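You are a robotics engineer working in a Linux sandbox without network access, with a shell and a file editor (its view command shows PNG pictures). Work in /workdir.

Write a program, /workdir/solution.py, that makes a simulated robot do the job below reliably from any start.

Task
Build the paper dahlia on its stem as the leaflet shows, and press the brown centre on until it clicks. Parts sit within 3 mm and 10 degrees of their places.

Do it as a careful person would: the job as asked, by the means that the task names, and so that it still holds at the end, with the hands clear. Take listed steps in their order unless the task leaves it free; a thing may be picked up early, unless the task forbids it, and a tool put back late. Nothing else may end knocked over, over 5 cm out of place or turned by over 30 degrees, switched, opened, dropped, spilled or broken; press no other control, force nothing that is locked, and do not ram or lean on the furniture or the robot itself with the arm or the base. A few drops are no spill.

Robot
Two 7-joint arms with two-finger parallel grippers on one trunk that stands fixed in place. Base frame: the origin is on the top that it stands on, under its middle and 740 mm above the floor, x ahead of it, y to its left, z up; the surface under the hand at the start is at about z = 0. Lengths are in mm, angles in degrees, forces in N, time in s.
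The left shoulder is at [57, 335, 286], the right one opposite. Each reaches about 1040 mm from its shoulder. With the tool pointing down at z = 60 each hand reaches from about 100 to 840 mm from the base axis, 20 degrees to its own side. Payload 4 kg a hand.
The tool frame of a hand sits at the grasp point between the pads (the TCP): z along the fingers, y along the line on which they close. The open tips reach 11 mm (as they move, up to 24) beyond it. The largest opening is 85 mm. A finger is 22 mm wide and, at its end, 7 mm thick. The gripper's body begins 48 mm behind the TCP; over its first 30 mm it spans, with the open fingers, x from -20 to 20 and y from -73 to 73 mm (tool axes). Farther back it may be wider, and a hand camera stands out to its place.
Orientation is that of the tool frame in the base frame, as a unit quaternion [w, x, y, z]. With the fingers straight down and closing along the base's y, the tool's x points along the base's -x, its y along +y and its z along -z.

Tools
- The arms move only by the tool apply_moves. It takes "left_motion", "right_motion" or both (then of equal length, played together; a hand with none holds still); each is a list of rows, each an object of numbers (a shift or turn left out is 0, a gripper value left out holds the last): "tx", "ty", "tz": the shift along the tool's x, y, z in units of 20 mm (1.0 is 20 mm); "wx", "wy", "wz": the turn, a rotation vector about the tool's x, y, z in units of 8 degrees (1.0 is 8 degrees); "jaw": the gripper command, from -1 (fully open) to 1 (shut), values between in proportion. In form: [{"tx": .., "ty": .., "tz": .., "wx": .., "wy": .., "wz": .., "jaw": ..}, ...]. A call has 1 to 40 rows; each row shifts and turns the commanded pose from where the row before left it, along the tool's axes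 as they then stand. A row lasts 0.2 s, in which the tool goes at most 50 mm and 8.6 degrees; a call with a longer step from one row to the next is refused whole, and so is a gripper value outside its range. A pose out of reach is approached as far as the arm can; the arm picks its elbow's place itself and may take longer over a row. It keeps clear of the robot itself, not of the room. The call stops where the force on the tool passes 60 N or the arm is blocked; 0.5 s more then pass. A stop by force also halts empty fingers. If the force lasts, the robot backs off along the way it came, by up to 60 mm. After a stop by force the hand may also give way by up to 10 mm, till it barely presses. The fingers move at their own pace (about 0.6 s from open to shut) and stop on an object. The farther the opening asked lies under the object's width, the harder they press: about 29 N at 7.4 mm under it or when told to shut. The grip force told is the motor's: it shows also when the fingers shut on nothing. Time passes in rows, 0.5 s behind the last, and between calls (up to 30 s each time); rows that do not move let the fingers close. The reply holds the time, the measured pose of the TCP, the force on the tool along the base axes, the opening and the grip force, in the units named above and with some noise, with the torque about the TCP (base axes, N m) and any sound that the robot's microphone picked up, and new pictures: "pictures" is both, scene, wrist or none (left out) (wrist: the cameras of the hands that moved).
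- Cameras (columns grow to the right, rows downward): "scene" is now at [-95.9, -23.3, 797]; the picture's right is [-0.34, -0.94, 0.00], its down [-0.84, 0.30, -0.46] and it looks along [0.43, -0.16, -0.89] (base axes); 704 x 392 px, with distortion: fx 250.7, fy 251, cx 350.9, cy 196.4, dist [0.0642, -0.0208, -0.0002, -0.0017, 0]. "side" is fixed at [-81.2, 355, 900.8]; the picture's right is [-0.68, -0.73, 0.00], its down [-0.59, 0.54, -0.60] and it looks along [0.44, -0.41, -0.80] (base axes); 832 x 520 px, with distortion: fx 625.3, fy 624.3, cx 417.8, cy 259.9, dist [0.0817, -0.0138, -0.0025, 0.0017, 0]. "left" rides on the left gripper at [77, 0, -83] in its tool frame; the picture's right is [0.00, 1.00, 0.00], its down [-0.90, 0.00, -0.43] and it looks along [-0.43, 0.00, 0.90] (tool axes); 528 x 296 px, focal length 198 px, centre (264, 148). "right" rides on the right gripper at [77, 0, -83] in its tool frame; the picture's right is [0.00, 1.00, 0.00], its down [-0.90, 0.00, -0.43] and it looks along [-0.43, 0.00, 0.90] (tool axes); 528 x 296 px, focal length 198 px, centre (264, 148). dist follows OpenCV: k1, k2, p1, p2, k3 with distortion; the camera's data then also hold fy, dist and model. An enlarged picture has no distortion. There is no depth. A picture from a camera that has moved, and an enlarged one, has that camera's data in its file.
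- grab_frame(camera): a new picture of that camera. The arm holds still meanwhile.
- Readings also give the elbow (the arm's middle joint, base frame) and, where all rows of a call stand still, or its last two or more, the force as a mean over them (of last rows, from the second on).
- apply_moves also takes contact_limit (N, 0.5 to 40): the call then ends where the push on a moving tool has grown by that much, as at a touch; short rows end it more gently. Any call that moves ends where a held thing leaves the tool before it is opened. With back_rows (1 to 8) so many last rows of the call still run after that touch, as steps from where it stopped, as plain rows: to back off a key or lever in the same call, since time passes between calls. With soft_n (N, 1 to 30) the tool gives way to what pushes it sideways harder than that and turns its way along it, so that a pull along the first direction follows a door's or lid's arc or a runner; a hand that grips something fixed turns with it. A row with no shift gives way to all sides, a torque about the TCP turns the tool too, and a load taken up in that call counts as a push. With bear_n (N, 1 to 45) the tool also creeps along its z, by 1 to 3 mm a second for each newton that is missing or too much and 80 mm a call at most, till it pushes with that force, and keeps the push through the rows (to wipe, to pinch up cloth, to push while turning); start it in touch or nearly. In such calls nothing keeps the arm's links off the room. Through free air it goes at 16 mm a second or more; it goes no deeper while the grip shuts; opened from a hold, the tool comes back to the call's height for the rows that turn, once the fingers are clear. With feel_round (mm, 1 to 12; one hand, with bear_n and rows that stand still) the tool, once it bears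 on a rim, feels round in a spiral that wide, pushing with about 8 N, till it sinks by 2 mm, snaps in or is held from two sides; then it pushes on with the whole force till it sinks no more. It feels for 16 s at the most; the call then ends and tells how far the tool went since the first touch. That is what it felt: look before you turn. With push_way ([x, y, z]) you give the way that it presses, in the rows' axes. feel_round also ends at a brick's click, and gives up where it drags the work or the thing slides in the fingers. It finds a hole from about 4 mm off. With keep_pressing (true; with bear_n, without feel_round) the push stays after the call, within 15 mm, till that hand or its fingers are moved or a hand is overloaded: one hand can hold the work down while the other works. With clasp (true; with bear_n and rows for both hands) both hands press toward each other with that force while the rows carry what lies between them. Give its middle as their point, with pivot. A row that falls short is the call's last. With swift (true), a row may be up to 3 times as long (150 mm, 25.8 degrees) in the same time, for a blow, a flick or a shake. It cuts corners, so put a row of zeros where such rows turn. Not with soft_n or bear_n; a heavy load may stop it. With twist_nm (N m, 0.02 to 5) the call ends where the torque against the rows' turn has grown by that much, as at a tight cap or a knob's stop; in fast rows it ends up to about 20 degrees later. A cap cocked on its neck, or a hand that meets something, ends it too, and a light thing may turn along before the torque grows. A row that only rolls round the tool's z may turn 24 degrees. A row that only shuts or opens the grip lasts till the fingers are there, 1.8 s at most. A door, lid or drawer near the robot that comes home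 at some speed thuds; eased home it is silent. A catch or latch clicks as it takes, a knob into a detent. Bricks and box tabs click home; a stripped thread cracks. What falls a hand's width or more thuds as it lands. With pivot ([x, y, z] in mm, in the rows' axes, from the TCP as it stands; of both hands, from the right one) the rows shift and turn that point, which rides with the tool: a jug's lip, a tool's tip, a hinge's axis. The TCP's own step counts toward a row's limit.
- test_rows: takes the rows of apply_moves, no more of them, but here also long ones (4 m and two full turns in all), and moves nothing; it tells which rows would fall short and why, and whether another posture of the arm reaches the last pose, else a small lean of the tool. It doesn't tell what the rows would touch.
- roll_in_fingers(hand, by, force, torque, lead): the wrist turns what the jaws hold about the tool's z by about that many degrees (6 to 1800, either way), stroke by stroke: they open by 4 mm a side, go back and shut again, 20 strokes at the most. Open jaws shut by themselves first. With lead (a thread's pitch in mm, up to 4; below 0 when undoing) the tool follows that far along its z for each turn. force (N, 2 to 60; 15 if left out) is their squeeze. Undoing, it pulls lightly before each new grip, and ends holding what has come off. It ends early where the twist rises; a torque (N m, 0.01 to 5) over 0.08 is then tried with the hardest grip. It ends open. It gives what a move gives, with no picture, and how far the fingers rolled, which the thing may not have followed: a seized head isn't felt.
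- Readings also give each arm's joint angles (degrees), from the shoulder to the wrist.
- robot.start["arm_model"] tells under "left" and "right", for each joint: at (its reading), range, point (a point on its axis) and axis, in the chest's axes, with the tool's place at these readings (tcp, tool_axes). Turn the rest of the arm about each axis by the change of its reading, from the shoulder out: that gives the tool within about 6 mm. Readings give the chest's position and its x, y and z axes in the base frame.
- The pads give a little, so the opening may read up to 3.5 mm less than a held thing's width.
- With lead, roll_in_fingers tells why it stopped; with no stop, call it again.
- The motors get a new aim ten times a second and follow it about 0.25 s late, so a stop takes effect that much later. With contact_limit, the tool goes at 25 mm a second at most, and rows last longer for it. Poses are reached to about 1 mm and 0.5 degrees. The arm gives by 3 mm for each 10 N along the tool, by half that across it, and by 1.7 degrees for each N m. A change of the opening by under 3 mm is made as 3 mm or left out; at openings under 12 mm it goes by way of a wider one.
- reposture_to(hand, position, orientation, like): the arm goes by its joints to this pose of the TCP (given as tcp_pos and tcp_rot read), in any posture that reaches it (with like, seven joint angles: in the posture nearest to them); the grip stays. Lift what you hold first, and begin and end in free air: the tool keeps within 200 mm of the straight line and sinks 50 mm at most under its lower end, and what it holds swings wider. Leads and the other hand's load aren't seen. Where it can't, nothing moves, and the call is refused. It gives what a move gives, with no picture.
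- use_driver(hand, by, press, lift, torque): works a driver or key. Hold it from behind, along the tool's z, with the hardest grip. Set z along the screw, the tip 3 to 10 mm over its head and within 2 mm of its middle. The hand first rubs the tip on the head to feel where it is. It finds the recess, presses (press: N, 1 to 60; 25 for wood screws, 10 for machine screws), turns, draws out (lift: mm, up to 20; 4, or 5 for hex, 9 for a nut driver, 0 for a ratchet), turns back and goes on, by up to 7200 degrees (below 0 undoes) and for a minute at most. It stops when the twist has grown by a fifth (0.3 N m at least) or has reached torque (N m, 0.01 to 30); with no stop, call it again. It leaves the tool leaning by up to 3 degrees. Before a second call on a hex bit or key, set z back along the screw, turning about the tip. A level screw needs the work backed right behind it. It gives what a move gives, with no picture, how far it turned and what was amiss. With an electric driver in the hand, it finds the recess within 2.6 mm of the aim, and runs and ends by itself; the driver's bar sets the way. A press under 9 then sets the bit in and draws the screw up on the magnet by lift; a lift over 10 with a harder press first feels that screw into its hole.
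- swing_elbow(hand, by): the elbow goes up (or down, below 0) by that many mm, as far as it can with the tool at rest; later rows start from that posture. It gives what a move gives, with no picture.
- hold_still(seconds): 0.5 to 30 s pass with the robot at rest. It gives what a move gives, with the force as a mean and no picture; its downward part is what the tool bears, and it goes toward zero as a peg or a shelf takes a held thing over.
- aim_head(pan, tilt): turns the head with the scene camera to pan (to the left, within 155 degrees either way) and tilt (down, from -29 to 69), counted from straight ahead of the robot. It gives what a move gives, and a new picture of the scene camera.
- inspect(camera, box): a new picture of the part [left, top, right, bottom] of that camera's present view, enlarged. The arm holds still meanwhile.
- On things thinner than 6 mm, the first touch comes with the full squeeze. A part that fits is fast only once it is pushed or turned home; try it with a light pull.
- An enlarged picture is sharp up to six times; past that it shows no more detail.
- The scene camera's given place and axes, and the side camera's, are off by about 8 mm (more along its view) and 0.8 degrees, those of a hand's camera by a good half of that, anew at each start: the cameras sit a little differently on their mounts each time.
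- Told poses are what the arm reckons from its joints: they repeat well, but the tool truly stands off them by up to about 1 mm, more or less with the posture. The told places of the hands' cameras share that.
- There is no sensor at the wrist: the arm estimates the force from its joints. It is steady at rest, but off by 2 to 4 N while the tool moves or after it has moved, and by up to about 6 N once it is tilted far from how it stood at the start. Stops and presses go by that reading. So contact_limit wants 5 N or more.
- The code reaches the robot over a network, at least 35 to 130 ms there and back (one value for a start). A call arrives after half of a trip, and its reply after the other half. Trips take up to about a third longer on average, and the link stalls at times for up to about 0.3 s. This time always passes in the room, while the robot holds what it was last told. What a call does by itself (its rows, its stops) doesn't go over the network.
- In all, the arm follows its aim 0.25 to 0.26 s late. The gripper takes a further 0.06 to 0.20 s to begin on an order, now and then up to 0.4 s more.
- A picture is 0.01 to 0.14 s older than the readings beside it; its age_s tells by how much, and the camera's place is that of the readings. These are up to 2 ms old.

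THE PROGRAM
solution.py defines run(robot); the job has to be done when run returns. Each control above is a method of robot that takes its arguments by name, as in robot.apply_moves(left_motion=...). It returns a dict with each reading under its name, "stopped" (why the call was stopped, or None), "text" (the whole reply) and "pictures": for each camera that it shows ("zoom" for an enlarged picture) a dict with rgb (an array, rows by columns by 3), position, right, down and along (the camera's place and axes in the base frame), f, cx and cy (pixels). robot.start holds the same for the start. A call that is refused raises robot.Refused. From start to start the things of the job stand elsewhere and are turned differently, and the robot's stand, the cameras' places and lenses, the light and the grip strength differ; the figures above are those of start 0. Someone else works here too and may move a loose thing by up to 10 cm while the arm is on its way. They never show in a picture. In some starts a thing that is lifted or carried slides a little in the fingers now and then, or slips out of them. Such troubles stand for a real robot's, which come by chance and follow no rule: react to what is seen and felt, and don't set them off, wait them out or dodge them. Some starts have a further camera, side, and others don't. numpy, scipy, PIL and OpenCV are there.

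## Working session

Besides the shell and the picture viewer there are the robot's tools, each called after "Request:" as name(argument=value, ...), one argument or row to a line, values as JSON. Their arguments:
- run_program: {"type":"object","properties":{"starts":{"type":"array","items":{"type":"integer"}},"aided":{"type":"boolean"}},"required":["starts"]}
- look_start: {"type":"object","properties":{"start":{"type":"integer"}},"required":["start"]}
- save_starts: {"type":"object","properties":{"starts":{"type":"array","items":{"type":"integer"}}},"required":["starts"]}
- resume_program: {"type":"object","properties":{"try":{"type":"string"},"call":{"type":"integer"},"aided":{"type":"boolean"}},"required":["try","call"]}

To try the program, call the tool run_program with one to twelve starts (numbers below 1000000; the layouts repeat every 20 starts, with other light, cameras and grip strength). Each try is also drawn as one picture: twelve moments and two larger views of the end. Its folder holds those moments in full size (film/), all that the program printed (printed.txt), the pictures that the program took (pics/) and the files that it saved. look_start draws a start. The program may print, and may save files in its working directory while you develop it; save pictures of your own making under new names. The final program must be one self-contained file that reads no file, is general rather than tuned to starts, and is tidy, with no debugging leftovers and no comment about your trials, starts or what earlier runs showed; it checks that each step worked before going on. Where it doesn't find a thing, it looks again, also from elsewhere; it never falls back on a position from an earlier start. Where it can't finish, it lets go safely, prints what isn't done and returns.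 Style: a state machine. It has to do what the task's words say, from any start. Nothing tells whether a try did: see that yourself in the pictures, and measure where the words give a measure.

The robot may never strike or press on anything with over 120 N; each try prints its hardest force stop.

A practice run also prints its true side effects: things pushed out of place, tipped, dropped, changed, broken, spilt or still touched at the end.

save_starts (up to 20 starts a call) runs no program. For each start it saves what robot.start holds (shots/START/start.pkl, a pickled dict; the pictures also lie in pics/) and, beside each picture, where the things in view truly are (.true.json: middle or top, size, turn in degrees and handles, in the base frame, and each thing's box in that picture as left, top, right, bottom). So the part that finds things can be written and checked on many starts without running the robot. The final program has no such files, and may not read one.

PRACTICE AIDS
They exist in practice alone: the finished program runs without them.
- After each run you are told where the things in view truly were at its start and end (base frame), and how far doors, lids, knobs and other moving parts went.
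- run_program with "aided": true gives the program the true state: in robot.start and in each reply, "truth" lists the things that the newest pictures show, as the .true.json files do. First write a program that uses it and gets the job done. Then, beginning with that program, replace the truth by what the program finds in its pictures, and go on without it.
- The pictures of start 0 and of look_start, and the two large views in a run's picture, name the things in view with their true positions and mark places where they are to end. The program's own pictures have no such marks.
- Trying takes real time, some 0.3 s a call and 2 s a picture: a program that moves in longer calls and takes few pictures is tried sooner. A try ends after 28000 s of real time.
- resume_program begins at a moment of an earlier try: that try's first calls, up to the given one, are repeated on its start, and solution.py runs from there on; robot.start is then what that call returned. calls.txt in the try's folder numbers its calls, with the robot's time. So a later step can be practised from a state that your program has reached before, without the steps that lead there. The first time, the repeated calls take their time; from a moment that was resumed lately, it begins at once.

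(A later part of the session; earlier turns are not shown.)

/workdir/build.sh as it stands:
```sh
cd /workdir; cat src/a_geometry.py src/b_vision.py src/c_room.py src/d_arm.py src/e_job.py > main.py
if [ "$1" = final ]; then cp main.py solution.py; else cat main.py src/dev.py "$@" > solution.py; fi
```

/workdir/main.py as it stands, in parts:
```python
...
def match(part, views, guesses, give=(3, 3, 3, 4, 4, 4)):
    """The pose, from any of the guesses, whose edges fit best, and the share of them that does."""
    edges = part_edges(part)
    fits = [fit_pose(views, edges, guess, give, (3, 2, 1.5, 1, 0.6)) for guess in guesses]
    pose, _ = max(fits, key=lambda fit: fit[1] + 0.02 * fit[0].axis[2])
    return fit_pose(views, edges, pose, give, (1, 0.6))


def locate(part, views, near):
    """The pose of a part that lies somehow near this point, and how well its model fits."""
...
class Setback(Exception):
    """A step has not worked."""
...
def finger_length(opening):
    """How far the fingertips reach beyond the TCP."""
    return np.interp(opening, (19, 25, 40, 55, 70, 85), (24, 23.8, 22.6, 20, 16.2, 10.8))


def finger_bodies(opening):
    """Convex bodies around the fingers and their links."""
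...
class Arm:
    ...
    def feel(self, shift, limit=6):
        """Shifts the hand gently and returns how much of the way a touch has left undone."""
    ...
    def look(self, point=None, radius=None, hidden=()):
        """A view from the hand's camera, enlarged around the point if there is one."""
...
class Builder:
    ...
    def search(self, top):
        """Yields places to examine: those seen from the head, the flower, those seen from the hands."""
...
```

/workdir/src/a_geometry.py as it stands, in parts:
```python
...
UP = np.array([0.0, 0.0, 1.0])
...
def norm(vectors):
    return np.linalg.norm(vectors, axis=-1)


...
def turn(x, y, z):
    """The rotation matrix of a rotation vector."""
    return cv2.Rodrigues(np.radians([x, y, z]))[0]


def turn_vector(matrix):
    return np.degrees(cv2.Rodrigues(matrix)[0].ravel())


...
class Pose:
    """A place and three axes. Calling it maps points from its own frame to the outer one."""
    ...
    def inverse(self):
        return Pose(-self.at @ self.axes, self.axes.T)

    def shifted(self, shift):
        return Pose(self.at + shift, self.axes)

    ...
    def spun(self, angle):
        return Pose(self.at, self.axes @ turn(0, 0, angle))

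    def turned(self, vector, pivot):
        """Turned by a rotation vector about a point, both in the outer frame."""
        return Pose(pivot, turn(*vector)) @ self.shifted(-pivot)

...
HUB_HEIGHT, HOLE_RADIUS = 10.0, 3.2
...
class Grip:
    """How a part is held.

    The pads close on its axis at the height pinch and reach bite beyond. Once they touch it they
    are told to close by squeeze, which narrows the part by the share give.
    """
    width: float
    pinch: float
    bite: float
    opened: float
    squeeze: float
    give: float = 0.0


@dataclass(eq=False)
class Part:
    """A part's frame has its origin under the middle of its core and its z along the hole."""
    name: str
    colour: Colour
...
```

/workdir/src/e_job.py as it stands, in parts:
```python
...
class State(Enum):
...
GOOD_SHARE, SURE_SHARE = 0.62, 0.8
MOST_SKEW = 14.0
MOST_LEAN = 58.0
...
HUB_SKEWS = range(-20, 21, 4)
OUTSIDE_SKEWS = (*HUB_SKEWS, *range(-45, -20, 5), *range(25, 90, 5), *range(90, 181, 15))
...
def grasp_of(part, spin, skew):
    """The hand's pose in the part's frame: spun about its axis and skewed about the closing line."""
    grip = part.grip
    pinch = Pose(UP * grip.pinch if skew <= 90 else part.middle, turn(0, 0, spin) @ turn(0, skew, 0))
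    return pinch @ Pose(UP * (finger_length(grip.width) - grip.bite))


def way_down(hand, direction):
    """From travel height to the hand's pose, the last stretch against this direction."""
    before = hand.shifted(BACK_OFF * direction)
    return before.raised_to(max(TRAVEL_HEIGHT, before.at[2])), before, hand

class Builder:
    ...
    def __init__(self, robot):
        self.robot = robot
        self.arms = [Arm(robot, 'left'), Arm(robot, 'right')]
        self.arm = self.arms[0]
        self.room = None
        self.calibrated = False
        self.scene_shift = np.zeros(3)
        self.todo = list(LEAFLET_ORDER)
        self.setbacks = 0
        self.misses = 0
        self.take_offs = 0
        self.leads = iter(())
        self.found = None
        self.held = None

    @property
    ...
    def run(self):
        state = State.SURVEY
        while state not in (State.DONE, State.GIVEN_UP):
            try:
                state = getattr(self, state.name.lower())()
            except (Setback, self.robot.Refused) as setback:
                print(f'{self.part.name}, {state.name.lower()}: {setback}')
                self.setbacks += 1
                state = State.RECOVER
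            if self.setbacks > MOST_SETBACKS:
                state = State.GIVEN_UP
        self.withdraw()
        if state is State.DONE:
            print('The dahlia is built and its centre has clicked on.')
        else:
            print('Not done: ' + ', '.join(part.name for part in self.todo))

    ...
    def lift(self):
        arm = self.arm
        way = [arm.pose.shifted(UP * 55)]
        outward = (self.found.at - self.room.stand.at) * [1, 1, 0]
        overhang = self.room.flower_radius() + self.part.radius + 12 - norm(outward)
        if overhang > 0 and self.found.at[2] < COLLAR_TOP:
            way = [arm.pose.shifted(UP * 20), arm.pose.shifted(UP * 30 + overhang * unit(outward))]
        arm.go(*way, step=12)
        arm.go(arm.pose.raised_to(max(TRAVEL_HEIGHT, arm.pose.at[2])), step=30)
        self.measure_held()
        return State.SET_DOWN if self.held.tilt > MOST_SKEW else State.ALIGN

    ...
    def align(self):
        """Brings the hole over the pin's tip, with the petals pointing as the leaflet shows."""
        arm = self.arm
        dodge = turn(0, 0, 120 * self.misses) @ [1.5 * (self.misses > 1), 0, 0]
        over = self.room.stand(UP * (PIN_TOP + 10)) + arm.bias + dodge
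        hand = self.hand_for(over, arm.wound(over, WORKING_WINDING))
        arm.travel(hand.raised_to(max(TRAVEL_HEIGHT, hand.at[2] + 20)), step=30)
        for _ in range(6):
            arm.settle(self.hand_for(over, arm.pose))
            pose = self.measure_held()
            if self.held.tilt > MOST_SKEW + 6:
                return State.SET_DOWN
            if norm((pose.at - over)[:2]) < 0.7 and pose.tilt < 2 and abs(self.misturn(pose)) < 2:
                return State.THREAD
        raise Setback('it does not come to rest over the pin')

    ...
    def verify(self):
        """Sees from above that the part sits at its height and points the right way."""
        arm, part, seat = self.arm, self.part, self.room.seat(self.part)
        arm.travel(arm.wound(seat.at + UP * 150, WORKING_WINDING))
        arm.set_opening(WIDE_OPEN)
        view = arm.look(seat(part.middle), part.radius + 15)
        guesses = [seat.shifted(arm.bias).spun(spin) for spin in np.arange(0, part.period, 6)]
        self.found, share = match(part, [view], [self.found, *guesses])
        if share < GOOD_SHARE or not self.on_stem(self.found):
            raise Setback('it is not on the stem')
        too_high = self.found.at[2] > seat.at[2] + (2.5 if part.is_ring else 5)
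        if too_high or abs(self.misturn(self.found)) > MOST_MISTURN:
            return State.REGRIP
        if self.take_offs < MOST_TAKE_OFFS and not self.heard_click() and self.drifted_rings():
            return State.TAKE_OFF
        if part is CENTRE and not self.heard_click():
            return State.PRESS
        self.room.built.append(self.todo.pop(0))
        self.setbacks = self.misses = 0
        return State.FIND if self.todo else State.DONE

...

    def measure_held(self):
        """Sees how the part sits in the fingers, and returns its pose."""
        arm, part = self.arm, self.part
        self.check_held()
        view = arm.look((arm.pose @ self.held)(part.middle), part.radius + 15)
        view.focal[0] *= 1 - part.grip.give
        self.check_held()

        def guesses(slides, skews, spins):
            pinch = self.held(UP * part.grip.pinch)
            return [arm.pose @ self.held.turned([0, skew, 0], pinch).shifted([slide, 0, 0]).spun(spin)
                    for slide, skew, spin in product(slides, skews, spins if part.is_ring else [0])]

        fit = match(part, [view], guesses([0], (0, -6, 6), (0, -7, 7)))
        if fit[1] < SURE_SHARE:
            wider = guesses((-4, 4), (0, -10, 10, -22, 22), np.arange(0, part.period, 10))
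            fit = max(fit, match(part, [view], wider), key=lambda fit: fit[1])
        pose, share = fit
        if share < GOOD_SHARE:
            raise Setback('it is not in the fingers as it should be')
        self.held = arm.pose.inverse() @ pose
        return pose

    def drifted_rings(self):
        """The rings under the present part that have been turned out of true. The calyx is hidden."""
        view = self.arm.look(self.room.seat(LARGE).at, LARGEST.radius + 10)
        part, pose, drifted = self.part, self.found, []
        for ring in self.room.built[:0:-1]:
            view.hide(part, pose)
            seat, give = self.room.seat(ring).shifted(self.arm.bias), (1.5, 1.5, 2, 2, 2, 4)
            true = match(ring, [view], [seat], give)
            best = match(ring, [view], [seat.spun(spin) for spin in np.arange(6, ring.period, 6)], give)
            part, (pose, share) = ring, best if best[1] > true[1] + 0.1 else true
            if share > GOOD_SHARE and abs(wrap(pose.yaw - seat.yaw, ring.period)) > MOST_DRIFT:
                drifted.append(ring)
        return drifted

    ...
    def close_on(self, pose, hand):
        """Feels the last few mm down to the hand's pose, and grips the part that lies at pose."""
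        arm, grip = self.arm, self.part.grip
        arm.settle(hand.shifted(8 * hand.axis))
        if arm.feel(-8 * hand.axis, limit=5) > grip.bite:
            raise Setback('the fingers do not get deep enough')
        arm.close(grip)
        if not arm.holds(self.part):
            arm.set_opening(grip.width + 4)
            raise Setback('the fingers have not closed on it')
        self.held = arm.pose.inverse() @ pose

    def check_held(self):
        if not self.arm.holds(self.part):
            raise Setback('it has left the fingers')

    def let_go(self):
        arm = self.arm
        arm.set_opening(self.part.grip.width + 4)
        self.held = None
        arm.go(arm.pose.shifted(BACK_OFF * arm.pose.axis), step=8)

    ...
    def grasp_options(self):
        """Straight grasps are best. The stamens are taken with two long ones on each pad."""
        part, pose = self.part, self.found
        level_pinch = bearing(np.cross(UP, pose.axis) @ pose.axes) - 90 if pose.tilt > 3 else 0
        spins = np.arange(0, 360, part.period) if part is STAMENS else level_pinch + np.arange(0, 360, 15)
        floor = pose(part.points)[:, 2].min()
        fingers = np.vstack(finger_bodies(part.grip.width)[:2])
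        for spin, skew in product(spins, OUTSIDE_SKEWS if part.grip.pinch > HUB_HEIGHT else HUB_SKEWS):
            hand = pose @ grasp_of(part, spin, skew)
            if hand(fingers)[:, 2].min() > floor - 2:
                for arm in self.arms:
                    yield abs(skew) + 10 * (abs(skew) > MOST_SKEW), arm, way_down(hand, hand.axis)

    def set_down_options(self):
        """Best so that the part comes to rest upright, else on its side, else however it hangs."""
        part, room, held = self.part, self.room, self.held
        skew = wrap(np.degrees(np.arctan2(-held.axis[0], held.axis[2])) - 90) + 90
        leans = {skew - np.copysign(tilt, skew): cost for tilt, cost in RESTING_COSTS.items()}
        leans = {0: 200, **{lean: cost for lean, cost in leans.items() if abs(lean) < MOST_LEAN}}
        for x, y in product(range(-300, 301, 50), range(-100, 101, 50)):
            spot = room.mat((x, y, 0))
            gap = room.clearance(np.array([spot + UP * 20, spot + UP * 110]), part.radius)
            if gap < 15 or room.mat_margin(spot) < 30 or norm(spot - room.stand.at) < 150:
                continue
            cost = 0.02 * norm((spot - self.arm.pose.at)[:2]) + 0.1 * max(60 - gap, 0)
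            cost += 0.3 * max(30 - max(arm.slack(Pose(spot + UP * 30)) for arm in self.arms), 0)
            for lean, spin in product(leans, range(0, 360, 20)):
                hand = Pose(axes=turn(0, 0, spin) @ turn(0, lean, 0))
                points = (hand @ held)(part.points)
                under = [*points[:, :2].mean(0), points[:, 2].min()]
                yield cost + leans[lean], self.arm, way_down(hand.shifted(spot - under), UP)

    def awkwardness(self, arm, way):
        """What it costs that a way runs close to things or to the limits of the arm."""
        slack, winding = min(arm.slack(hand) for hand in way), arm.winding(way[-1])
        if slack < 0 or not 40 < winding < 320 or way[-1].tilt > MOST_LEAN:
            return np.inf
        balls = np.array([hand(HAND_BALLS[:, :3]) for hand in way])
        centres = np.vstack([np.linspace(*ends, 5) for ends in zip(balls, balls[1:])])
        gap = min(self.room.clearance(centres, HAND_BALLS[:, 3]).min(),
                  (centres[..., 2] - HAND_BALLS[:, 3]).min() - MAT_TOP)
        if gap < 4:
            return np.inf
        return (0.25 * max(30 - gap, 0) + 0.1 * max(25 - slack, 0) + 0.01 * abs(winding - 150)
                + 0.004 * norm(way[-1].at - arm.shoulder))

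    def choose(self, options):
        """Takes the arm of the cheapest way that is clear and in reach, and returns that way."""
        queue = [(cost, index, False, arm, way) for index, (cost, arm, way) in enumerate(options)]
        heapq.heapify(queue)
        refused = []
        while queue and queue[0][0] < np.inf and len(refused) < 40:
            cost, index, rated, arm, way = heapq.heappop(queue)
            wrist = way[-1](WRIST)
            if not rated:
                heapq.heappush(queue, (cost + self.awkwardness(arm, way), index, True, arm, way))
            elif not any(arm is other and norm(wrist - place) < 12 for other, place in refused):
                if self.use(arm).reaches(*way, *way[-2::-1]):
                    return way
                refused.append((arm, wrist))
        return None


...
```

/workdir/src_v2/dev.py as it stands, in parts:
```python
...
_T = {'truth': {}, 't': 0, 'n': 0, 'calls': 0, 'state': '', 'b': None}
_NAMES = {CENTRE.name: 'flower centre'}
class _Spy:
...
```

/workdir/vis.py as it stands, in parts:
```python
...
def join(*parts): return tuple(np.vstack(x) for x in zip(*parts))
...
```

View /tmp/m.png

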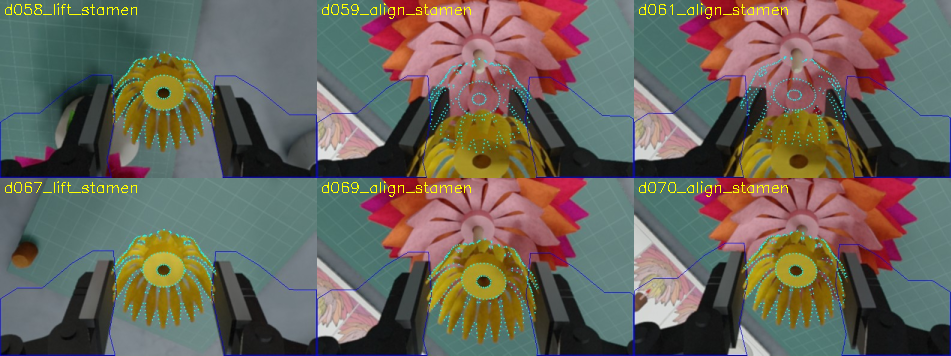

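```bash
cd /workdir && cat > rel.py <<'E'
import sys,re
for d in sys.argv[1:]:
    print('==',d); st=''; line=''
    for l in open(d+'/printed.txt'):
        m=re.match(r'\[(\w+)\] (.*?) #',l)
        if m:
            st,part=m.groups()
            if st=='lift':
                if line: print(line)
                line='%-8s'%part.split()[0]
        m=re.search(r' ([01]\.\d\d) .*rel at\[(.*?)\] lean\[(.*?)\] yaw (\S+) w (\S+)',l)
        if m: line+=' |%s %s (%s) (%s) w%s'%(st[0],m[1],' '.join(m[2].split()),' '.join(m[3].split()),m[5])
    print(line)
E
python3 rel.py runs/017_start{59,38,37,43,44,45,48} | cut -c1-330
```

```text
== runs/017_start59
calyx    |l 0.98 (0.2 0.7 -28.1) (-0.2 -1.9) w20.0 |a 0.98 (0.4 -0.1 -28.2) (-0.2 -1.8) w20.0 |a 0.97 (0.6 -0.6 -28.3) (-0.2 -1.9) w20.0 |a 0.98 (0.2 -0.2 -28.1) (-0.2 -1.8) w20.0 |s 0.87 (0.4 -0.5 -28.4) (-0.1 -1.8) w20.0
largest  |l 0.97 (1.2 -0.5 -29.6) (-0.1 -0.2) w19.2 |a 0.96 (0.7 0.3 -29.5) (-0.1 -0.1) w19.2 |a 0.94 (0.6 0.6 -29.6) (-0.1 -0.1) w19.2 |s 0.82 (1.2 0.3 -29.2) (0.1 -0.2) w18.9 |s 0.79 (1.2 0.3 -29.) (0. -0.2) w18.9 |s 0.79 (1.2 0.3 -29.) (0. -0.2) w18.9
large    |l 1.00 (0.3 0.7 -29.5) (0.2 -0.9) w19.6 |a 0.96 (-0. -0.5 -29.4) (0. 0.) w19.2 |a 0.94 (-0.5 -0.3 -29.5) (0.1 0.1) w19.2 |s 0.80 (0.2 -0.3 -29.4) (0. 0.1) w19.2 |s 0.82 (0.2 -0.3 -29.4) (0. 0.1) w19.2
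medium   |l 0.91 (-1.7 0.6 -31.6) (-0.2 8.3) w20.0 |a 0.91 (-0.1 -0.4 -31.8) (-0.6 8.2) w20.0 |a 0.98 (-0.4 -0.4 -31.9) (-0.6 8.3) w20.0 |s 0.86 (-0.3 -0.5 -31.8) (-0.7 7.9) w20.0
small    |l 0.87 (1.1 0.3 -29.9) (0.1 -0.1) w20.0 |a 0.87 (0.2 -0.6 -29.5) (0.1 0.1) w20.0 |a 0.87 (0.3 -0.5 -29.6) (0.3 0.3) w20.0 |s 0.80 (0.7 -0.3 -30.4) (0.1 -0.4) w20.0 |s 0.81 (0.8 -0.3 -30.5) (0.1 -0.4) w20.0
stamen   |l 0.91 (-5.3 -0.2 -36.1) (1.5 14.5) w45.5
stamen   |l 0.91 (0.8 0.3 -37.3) (0.5 -0.3) w45.5 |a 0.36 (3.6 0.1 -36.9) (-1.9 -1.) w45.1 |a 0.44 (-13.4 -0.8 -34.3) (-1.9 20.7) w45.1 |a 0.37 (-0.3 -0.1 -36.6) (2.8 7.3) w45.1 |a 0.37 (5.4 -0.5 -38.) (-1.3 -21.8) w45.1 |a 0.38 (5.3 -0.2 -39.1) (1. -3.6) w45.1 |a 0.39 (-13.8 -0.7 -34.6) (0.4 23.9) w45.1
stamen   |l 0.92 (1.3 -0.2 -36.7) (0.4 -0.3) w45.5 |a 0.50 (2.6 1.9 -31.7) (4.4 -7.4) w45.1 |a 0.92 (0.1 3.1 -27.9) (6.3 0.3) w45.1 |a 0.92 (-0. 3.2 -27.7) (6.5 0.3) w45.1 |s 0.90 (-0. 3.1 -27.8) (6.4 0.) w45.1
brown    |l 0.97 (0. -0.7 -36.9) (-0.5 -0.1) w24.1 |a 0.98 (0.1 0.5 -37.) (-0.6 -0.2) w24.1 |a 0.95 (-0.2 0.6 -37.) (-0.6 -0.1) w24.1 |s 0.94 (-0.1 0.4 -37.3) (-0.5 -0.5) w24.1
== runs/017_start38
calyx    |l 0.96 (0.4 1.2 -28.5) (-0.3 0.1) w20.0 |a 0.96 (0.6 0.7 -28.4) (-0.5 -0.2) w20.0 |s 0.86 (-0.1 0.8 -28.5) (-0.7 0.5) w20.0
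largest  |l 0.98 (0.3 0.3 -29.) (0.1 0.5) w20.0 |a 0.97 (-1.2 1.1 -28.7) (-0.1 0.7) w20.0 |a 0.94 (-1.1 1.2 -28.8) (0. 0.7) w20.0 |s 0.90 (-1.1 1. -28.6) (0.1 0.7) w20.0
large   
large    |l 0.99 (0.5 0.7 -29.5) (0.2 0.2) w19.6 |a 0.92 (0.7 -0.9 -29.) (-0.1 0.4) w19.6 |a 0.96 (0.4 -0.8 -29.5) (-0.1 0.4) w19.6 |a 0.93 (0.4 -0.9 -29.4) (-0.1 0.4) w19.6 |a 0.92 (0.5 -1.3 -29.2) (-0.1 0.3) w19.6 |s 0.85 (0.7 -1.1 -29.5) (-0.1 0.1) w19.6
medium   |l 0.90 (-1.1 -0.8 -31.2) (0. 11.3) w19.3 |a 0.89 (-2.1 1.2 -31.) (-0.2 10.) w18.7 |a 0.95 (-2.2 0.9 -31.1) (-0.3 10.2) w18.7 |s 0.89 (-2.4 1. -31.) (-0.4 10.1) w18.7
small    |l 0.81 (-0. 0.3 -30.6) (-0.1 -0.7) w20.0 |a 0.86 (0.1 -0. -30.6) (-0.3 -0.9) w20.0 |s 0.79 (0.3 -0.2 -31.) (-0.2 -0.9) w20.0 |s 0.79 (0.3 -0.2 -31.) (-0.2 -0.9) w20.0
stamen   |l 0.94 (-1. -0.4 -37.4) (0.1 3.9) w45.5 |a 0.92 (-1.2 1.4 -36.9) (0. 4.) w45.5 |a 0.92 (-1.4 1.4 -36.9) (0.1 3.8) w45.5 |s 0.86 (-1.4 1.3 -37.1) (-0. 4.2) w45.5
brown    |l 0.95 (18.6 -0.7 -26.4) (-0.1 -65.5) w23.9
brown    |l 0.93 (0. 0.2 -38.) (0.4 0.1) w23.6 |a 0.94 (-0.1 -0.5 -38.) (0.2 0.1) w23.6 |s 0.95 (0.1 -0.3 -37.8) (0.2 0.) w23.6
== runs/017_start37
calyx    |l 0.98 (0.3 -0.2 -28.6) (-0.1 0.5) w20.1 |a 0.95 (0.5 -0.4 -28.6) (-0.1 0.2) w20.1 |s 0.85 (0.6 -0.4 -29.) (-0.1 0.2) w20.1
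largest  |l 0.97 (0.6 0.9 -28.7) (0.1 -0.5) w18.5 |a 0.97 (0.3 0.1 -28.5) (0.2 -0.3) w18.5 |a 0.96 (0.3 -0.2 -28.5) (0. -0.3) w18.5 |a 0.97 (0.1 -0.1 -28.7) (0.1 -0.4) w18.5 |s 0.86 (0.2 -0.4 -28.8) (-0. -0.4) w18.5
large    |l 0.97 (0.7 0.3 -30.) (-0.2 -1.1) w20.1 |a 0.95 (2.1 0.7 -29.9) (-0.5 -1.) w20.1 |a 0.94 (1.8 0.8 -29.8) (-0.5 -1.) w20.1 |s 0.85 (2. 1. -29.9) (-0.4 -1.2) w20.1
medium   |l 0.99 (1.6 0.6 -31.4) (-0.2 -3.4) w18.5 |a 0.91 (1.3 0.8 -31.1) (-0.4 -3.5) w18.5 |s 0.79 (1.3 0.6 -31.1) (-0.5 -3.4) w18.5 |s 0.79 (1.3 0.6 -31.1) (-0.5 -3.4) w18.5
small    |l 0.82 (0.5 0.8 -29.6) (-0.2 1.) w19.1 |a 0.84 (1.4 1.2 -30.5) (-0.4 -1.7) w18.8 |a 0.80 (1.4 0.9 -30.7) (-0.5 -1.6) w18.8 |s 0.82 (3. 0.8 -31.7) (-0.2 -2.6) w18.8
stamen   |l 0.82 (-11.6 1.5 -32.1) (2. 36.5) w45.9
stamen   |l 0.92 (0. -0.6 -35.6) (-2.6 0.5) w45.5 |a 0.92 (0.1 -1.6 -35.9) (-2.4 0.5) w45.5 |a 0.93 (0.1 -1.2 -36.) (-2.4 0.3) w45.5 |s 0.92 (0.3 -1.3 -36.) (-2.6 0.3) w45.5
brown    |l 0.96 (0.9 1.3 -37.7) (-0.7 -0.2) w24.1 |a 0.95 (0.1 -0.7 -37.8) (-0.6 -0.) w24.1 |a 0.98 (0.4 -0.9 -37.8) (-0.6 -0.1) w24.1 |s 0.98 (0.1 -0.8 -38.) (-0.7 -0.3) w24.1
== runs/017_start43
calyx    |l 0.98 (-0.1 0.5 -28.7) (-0.2 4.7) w19.6 |a 0.90 (0.2 -1.2 -28.5) (-0.3 4.8) w19.6 |a 0.95 (0.6 -1.1 -28.5) (-0.2 4.8) w19.6 |s 0.81 (0.2 -1.3 -28.2) (0. 4.5) w19.6
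largest  |l 0.94 (0.8 -0.1 -28.7) (-0. -0.6) w19.6 |a 0.89 (2.2 -1.1 -28.4) (-0.2 -0.3) w19.6 |a 0.91 (1.9 -1.4 -28.3) (-0.1 -0.3) w19.6 |a 0.90 (1.9 -1.2 -28.2) (-0.3 -0.3) w19.6 |s 0.79 (2. -1.3 -28.) (-0.2 -0.3) w19.6 |s 0.75 (2. -1.4 -28.) (-0.3 -0.3) w19.6
large    |l 1.00 (0.5 -0.4 -29.5) (-0. -0.1) w19.6 |a 0.85 (0.3 0.4 -29.4) (-0.3 0.2) w19.6 |s 0.83 (0.3 0.7 -29.2) (-0.3 -0.) w19.6
medium   |l 0.97 (0.7 0.1 -29.5) (0.3 -0.6) w19.2 |a 0.88 (0.8 0.5 -29.7) (0.1 -0.2) w19.2 |a 0.86 (0.6 0.3 -29.6) (0.2 -0.3) w19.2 |s 0.80 (0.8 0.3 -29.5) (-0.1 -0.5) w19.2 |s 0.79 (0.8 0.3 -29.5) (-0.1 -0.5) w19.2
small    |l 0.86 (0.9 -0. -30.8) (0.2 -1.) w20.1 |a 0.87 (1.7 0.5 -30.7) (-0.1 -1.7) w20.1 |s 0.75 (0.8 0.6 -30.) (-0. -1.3) w20.1 |s 0.77 (1.2 0.6 -30.4) (0. -1.7) w20.1
stamen   |l 0.93 (-3.5 -0.5 -37.2) (0.2 11.6) w45.6 |a 0.92 (-3.8 2.1 -31.7) (4.6 10.7) w45.2 |a 0.89 (-3.8 2.2 -31.6) (4.8 10.9) w45.2 |s 0.89 (-3.7 1.9 -31.9) (4.9 10.7) w45.2
brown    |l 0.94 (0.7 -0. -37.2) (-0. -0.1) w24.0 |a 0.92 (1.5 -1. -37.6) (0.1 -0.1) w24.0 |a 0.93 (1.5 -1.1 -37.2) (0. -0.2) w24.0 |a 0.94 (1.5 -1.3 -37.3) (0. -0.2) w24.0 |s 0.92 (1.3 -1.1 -37.1) (0.1 -0.1) w24.0
== runs/017_start44
calyx    |l 0.97 (1.2 -0.2 -28.8) (-0.8 2.6) w19.6 |a 0.93 (1.3 -1.4 -28.3) (-0.4 2.7) w19.6 |a 0.97 (1.6 -1.1 -28.5) (-0.4 2.6) w19.6 |s 0.85 (1.5 -1.1 -28.5) (-0.5 2.5) w19.6
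largest  |l 0.98 (0.2 0.7 -29.1) (0. -0.7) w18.5 |a 0.95 (0.2 -0.7 -29.1) (-0. -0.8) w18.5 |a 0.95 (0.3 -0.5 -29.1) (-0.1 -0.8) w18.5 |s 0.93 (0.3 -0.7 -28.9) (-0.1 -0.8) w18.5
large    |l 0.98 (0.5 -0.1 -29.5) (-0.2 -0.1) w18.5 |a 0.99 (1. 0.9 -29.7) (-0. -0.) w18.5 |s 0.92 (0.6 0.9 -29.2) (-0. -0.1) w18.5
medium   |l 0.90 (0.6 1.1 -30.) (0.3 -0.3) w20.0 |a 0.90 (0.5 1.1 -29.9) (0. -0.2) w20.0 |s 0.83 (0.1 1.1 -29.3) (-0. -0.2) w20.0
small    |l 0.79 (1.2 0.7 -30.8) (-1.2 -1.5) w20.0 |l 0.78 (1.2 0.7 -30.8) (-1.2 -1.5) w20.0 |a 0.79 (2.4 1.2 -31.6) (0.2 -2.7) w20.0 |a 0.80 (2.7 1.2 -31.9) (0.1 -3.) w20.0 |a 0.81 (2.8 1.1 -32.1) (0.2 -3.4) w20.0 |s 0.78 (2.9 0.8 -32.) (-0.1 -3.9) w20.0 |s 0.80 (4. 0.8 -33.2) (-0.4 -5.2) w20.0
stamen   |l 0.86 (-8. 0.6 -34.) (1.4 25.1) w45.6
stamen   |l 0.93 (0.5 -0.6 -37.3) (-0.4 -0.1) w45.6 |a 0.93 (0.8 0.7 -36.9) (-0.3 -0.4) w45.6 |a 0.91 (1.6 0.6 -36.9) (-0.5 -0.4) w45.6 |s 0.92 (1.4 0.6 -36.8) (-0.6 -0.5) w45.6
brown    |l 0.96 (0.6 1.3 -38.1) (1. -0.3) w24.1 |a 0.95 (0.5 -0.5 -38.2) (1.2 -0.2) w24.1 |a 0.94 (0.5 -0.3 -37.8) (1.2 -0.2) w24.1 |s 0.94 (0.3 -0.4 -38.) (1.2 -0.1) w24.1
== runs/017_start45
calyx    |l 0.93 (1.1 -1.5 -29.) (-0.1 0.2) w19.2 |a 0.85 (2.1 -1.5 -29.1) (-0.3 0.2) w19.2 |a 0.88 (2.2 -1.3 -29.) (-0.2 0.4) w19.2 |s 0.71 (1.8 -1.7 -28.9) (-0.4 0.4) w19.2 |s 0.71 (1.8 -1.7 -28.9) (-0.4 0.4) w19.2
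largest  |l 0.94 (0.3 -0.7 -29.1) (0.4 0.1) w20.0 |a 0.94 (0. -0.6 -28.9) (0.2 0.3) w20.0 |s 0.74 (-0.1 -0.4 -29.) (0.2 0.3) w20.0 |s 0.76 (-0.1 -0.3 -29.) (0.2 0.3) w20.0
large    |l 0.94 (0. -1. -29.4) (0.2 -0.6) w20.0 |a 0.89 (-0.9 -0.2 -29.3) (-0.3 -0.5) w20.0 |a 0.90 (-0.8 -0.3 -29.4) (-0.3 -0.3) w20.0 |s 0.86 (-1. -0. -29.3) (-0.2 -0.6) w20.0
medium   |l 0.90 (-0.4 1. -31.7) (-0.6 6.9) w20.0 |a 0.90 (0.3 -1.4 -31.5) (-1.3 7.4) w20.0 |a 0.90 (0.2 -1.2 -31.1) (-1.2 7.3) w20.0 |a 0.90 (0.4 -1.8 -31.2) (-1.2 7.2) w20.0 |s 0.76 (0.3 -1.4 -31.5) (-1.3 7.1) w20.0 |s 0.76 (0.3 -1.3 -31.5) (-1.3 7.2) w20.0
small    |l 0.83 (0.1 -0.7 -30.6) (-0. -1.4) w19.2 |a 0.79 (2.3 -1.6 -31.1) (-1. -1.8) w19.2 |a 0.78 (2.2 -1.6 -30.9) (-1. -1.7) w19.2 |a 0.88 (2.9 -1.6 -31.3) (-0.9 -2.) w19.2 |a 0.84 (2.9 -1.4 -31.7) (-0.9 -2.2) w19.2 |s 0.76 (2.2 -1.2 -30.6) (-1.1 -2.2) w18.7 |s 0.75 (2.9 -1.2 -31.3) (-1.2 -2.7) w18.7 |s 0.79 (2.8 -1. -31.) (
stamen   |l 0.93 (-3.3 -0.2 -36.3) (0. 8.4) w45.5 |a 0.92 (-5.2 -0.9 -35.6) (-0.3 7.9) w45.5 |a 0.93 (-5.3 -0.8 -35.9) (-0.4 7.8) w45.5 |s 0.92 (-5.3 -0.4 -35.9) (-0.2 7.8) w45.5
brown    |l 0.97 (0.8 -0.4 -38.3) (-0.2 0.2) w23.7 |a 0.95 (2.3 -1.5 -38.4) (-0.2 0.4) w23.7 |a 0.97 (2.4 -1.6 -38.5) (-0.3 0.3) w23.7 |s 0.91 (2.3 -1.5 -38.3) (-0.2 0.2) w23.7
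== runs/017_start48
calyx    |l 0.98 (0.2 -0.3 -28.5) (0.8 -0.6) w19.6 |a 0.97 (1.6 -1.1 -28.1) (0.7 -0.5) w19.6 |a 0.92 (1.5 -1.2 -28.2) (0.6 -0.4) w19.6 |s 0.82 (1.2 -1.3 -28.4) (0.8 -0.3) w19.6
largest  |l 0.99 (0.8 -0.4 -28.4) (0.1 -0.9) w18.4 |a 0.95 (1.6 -1.4 -28.5) (0.2 -1.) w18.4 |a 0.93 (1.6 -1.2 -29.) (0.1 -0.9) w18.4 |s 0.84 (1.7 -0.9 -29.) (0.1 -1.) w18.4
large    |l 0.96 (0.6 -1. -29.2) (-0.2 0.1) w18.4 |a 0.93 (-0.8 0.3 -29.4) (-0.1 0.1) w18.4 |a 0.92 (-0.8 0.3 -29.4) (-0.2 0.1) w18.4 |s 0.86 (-0.8 0.5 -29.4) (-0.2 0.1) w18.4
medium   |l 0.98 (-0.1 0.7 -30.4) (0.2 -0.1) w18.8 |a 0.99 (0.6 -1.4 -29.9) (-0.1 -0.) w18.8 |a 0.91 (0.5 -1.7 -30.2) (-0.1 -0.1) w18.8 |s 0.89 (0.6 -1.3 -29.7) (-0.1 0.) w18.8
small    |l 0.85 (-0.2 -0.7 -29.5) (0.1 0.9) w19.9 |a 0.83 (-0.6 0.4 -28.9) (0.1 1.1) w19.9 |a 0.81 (-0.6 0.4 -28.9) (0.1 1.3) w19.9 |s 0.78 (-0.1 0.4 -29.) (-0.1 0.5) w19.9 |s 0.76 (-0.5 0.4 -28.6) (-0.5 1.1) w19.9
stamen   |l 0.95 (-1.7 -1. -37.1) (-0. 4.3) w45.6 |a 0.92 (-2.7 -0.1 -36.9) (-0.2 4.) w45.6 |a 0.93 (-2.7 0.1 -36.9) (-0.1 4.1) w45.6 |s 0.92 (-2.2 0. -36.8) (-0.1 4.) w45.6
brown    |l 0.97 (0.4 -0.3 -38.) (-0.3 0.2) w23.9 |a 0.97 (1.7 -1.4 -38.) (-0.1 0.3) w23.9 |a 0.96 (1.6 -1.2 -38.) (-0.1 0.2) w23.9 |s 0.97 (1.7 -1.3 -37.9) (-0.1 0.3) w23.9
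```

```bash
cd /workdir && cp -r src src_v3 && python3 - <<'E'
import re
def sub(path, old, new, n=1):
    s=open(path).read(); assert s.count(old)==n, (path, old, s.count(old)); open(path,'w').write(s.replace(old,new))
a='src/a_geometry.py'; e='src/e_job.py'
sub(a,'''    give: float = 0.0

''','''    give: float = 0.0

    @property
    def on_hub(self):
        return self.pinch < HUB_HEIGHT

''')
sub(e,'''    """The hand's pose in the part's frame: spun about its axis and skewed about the closing line."""
    grip = part.grip
    pinch = Pose(UP * grip.pinch if skew <= 90 else part.middle, turn(0, 0, spin) @ turn(0, skew, 0))
    return pinch @ Pose(UP * (finger_length(grip.width) - grip.bite))
''','''    """The hand's pose in the part's frame: spun about its axis and skewed about the closing line.

    Skewed fingers take a hub near their lower corner, which would else meet the petals too soon.
    """
    grip = part.grip
    pinch = Pose(UP * grip.pinch if skew <= 90 else part.middle)
    aside = np.clip(-0.5 * skew, -5.5, 5.5) if grip.on_hub else 0
    hand = Pose(axes=turn(0, 0, spin) @ turn(0, skew, 0))
    return pinch @ hand @ Pose((aside, 0, finger_length(grip.width) - grip.bite))
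''')
sub(e,"OUTSIDE_SKEWS if part.grip.pinch > HUB_HEIGHT else HUB_SKEWS","HUB_SKEWS if part.grip.on_hub else OUTSIDE_SKEWS")
sub(e,'''        self.leads = iter(())
''','''        self.leads = iter(())
        self.chosen = []
        self.shunned = []
''')
sub(e,'''                self.setbacks += 1
                state = State.RECOVER
''','''                self.setbacks += 1
                self.shunned += self.chosen[-1:]
                state = State.RECOVER
''')
sub(e,'''        self.setbacks = self.misses = 0
''','''        self.setbacks, self.misses, self.shunned = 0, 0, []
''')
sub(e,'''        if gap < 4:
            return np.inf
        return (0.25''','''        if gap < 4:
            return np.inf
        errors = [way[-1].inverse() @ hand for hand in self.shunned]
        failures = sum(norm(error.at) < 30 and norm(turn_vector(error.axes)) < 20 for error in errors)
        return (6 * failures + 0.25''')
sub(e,'''                    return way
''','''                    self.chosen = way
                    return way
''')
sub(e,"if arm.feel(-8 * hand.axis, limit=5) > grip.bite:","if arm.feel(-8 * hand.axis, limit=5) > grip.bite + min(self.setbacks / 4, 1):")
s=open(e).read()
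i=s.index('    def measure_held(self):'); j=s.index('    def drifted_rings')
s=s[:i]+'''    def measure_held(self):
        """Sees how the part sits in the fingers, and returns its pose."""
        arm = self.arm
        pose, share = self.match_held(self.held)
        if share < GOOD_SHARE:
            pose, _ = locate(self.part, [arm.look()], arm.pose.at)
            pose, share = self.match_held(arm.pose.inverse() @ pose)
        if share < GOOD_SHARE or norm(pose.at - arm.pose.at) > 60:
            raise Setback('it is not in the fingers as it should be')
        self.held = arm.pose.inverse() @ pose
        return pose

    def match_held(self, held):
        """Matches the part near this pose in the hand, allowing for a slide between the pads."""
        def guesses(slides, skews, spins):
            pinch = held(UP * part.grip.pinch)
            return [arm.pose @ held.turned([0, skew, 0], pinch).shifted([slide, 0, 0]).spun(spin)
                    for slide, skew, spin in product(slides, skews, spins if part.is_ring else [0])]

        arm, part = self.arm, self.part
        view = arm.look((arm.pose @ held)(part.middle), part.radius + 15)
        view.focal[0] *= 1 - part.grip.give
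        self.check_held()
        fit = match(part, [view], guesses([0], (0, -6, 6), (0, -7, 7)))
        if fit[1] > SURE_SHARE:
            return fit
        wider = guesses((-4, 4), (0, -10, 10, -22, 22), np.arange(0, part.period, 10))
        return max(fit, match(part, [view], wider), key=lambda fit: fit[1])

'''+s[j:]
open(e,'w').write(s)
sub(e,"return State.SET_DOWN if self.held.tilt > MOST_SKEW else State.ALIGN","return State.ALIGN if self.well_held(MOST_SKEW) else State.SET_DOWN")
sub(e,"if self.held.tilt > MOST_SKEW + 6:","if not self.well_held(MOST_SKEW + 6):")
sub(e,'''    def let_go(self):''','''    def well_held(self, most_skew):
        grip = self.part.grip
        bite = self.held(UP * grip.pinch)[2] + finger_length(grip.width)
        return self.held.tilt < most_skew and bite < grip.bite + 11

    def let_go(self):''')
sub(e,'''                under = [*points[:, :2].mean(0), points[:, 2].min()]
''','''                under = [*points[:, :2].mean(0), min(points[:, 2].min(), hand(fingers)[:, 2].min())]
''')
sub(e,'''        leans = {0: 200, **{lean: cost for lean, cost in leans.items() if abs(lean) < MOST_LEAN}}
''','''        leans = {0: 200, **{lean: cost for lean, cost in leans.items() if abs(lean) < MOST_LEAN}}
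        fingers = np.vstack(finger_bodies(part.grip.width)[:2])
''')
d='src/dev.py'
sub(d,"_NAMES = {","""_log = open('log.txt', 'w'); _print = print
def print(*a):
    _print(*a, file=_log, flush=True)
    s = ' '.join(map(str, a))
    if s[0] not in ' [': _print(s[:160])
_NAMES = {""")
E
sed -i 's/printed.txt/log.txt/' rel.py; sh build.sh && python3 -c "import main"; rm -f log.txt; grep -n "^\[align\] stamen" runs/017_start59/printed.txt
```

```text
158:[align] stamen ring #409 t=579.3 left
163:[align] stamen ring #414 t=589.5 left
168:[align] stamen ring #420 t=598.5 left
187:[align] stamen ring #479 t=683.4 left
```

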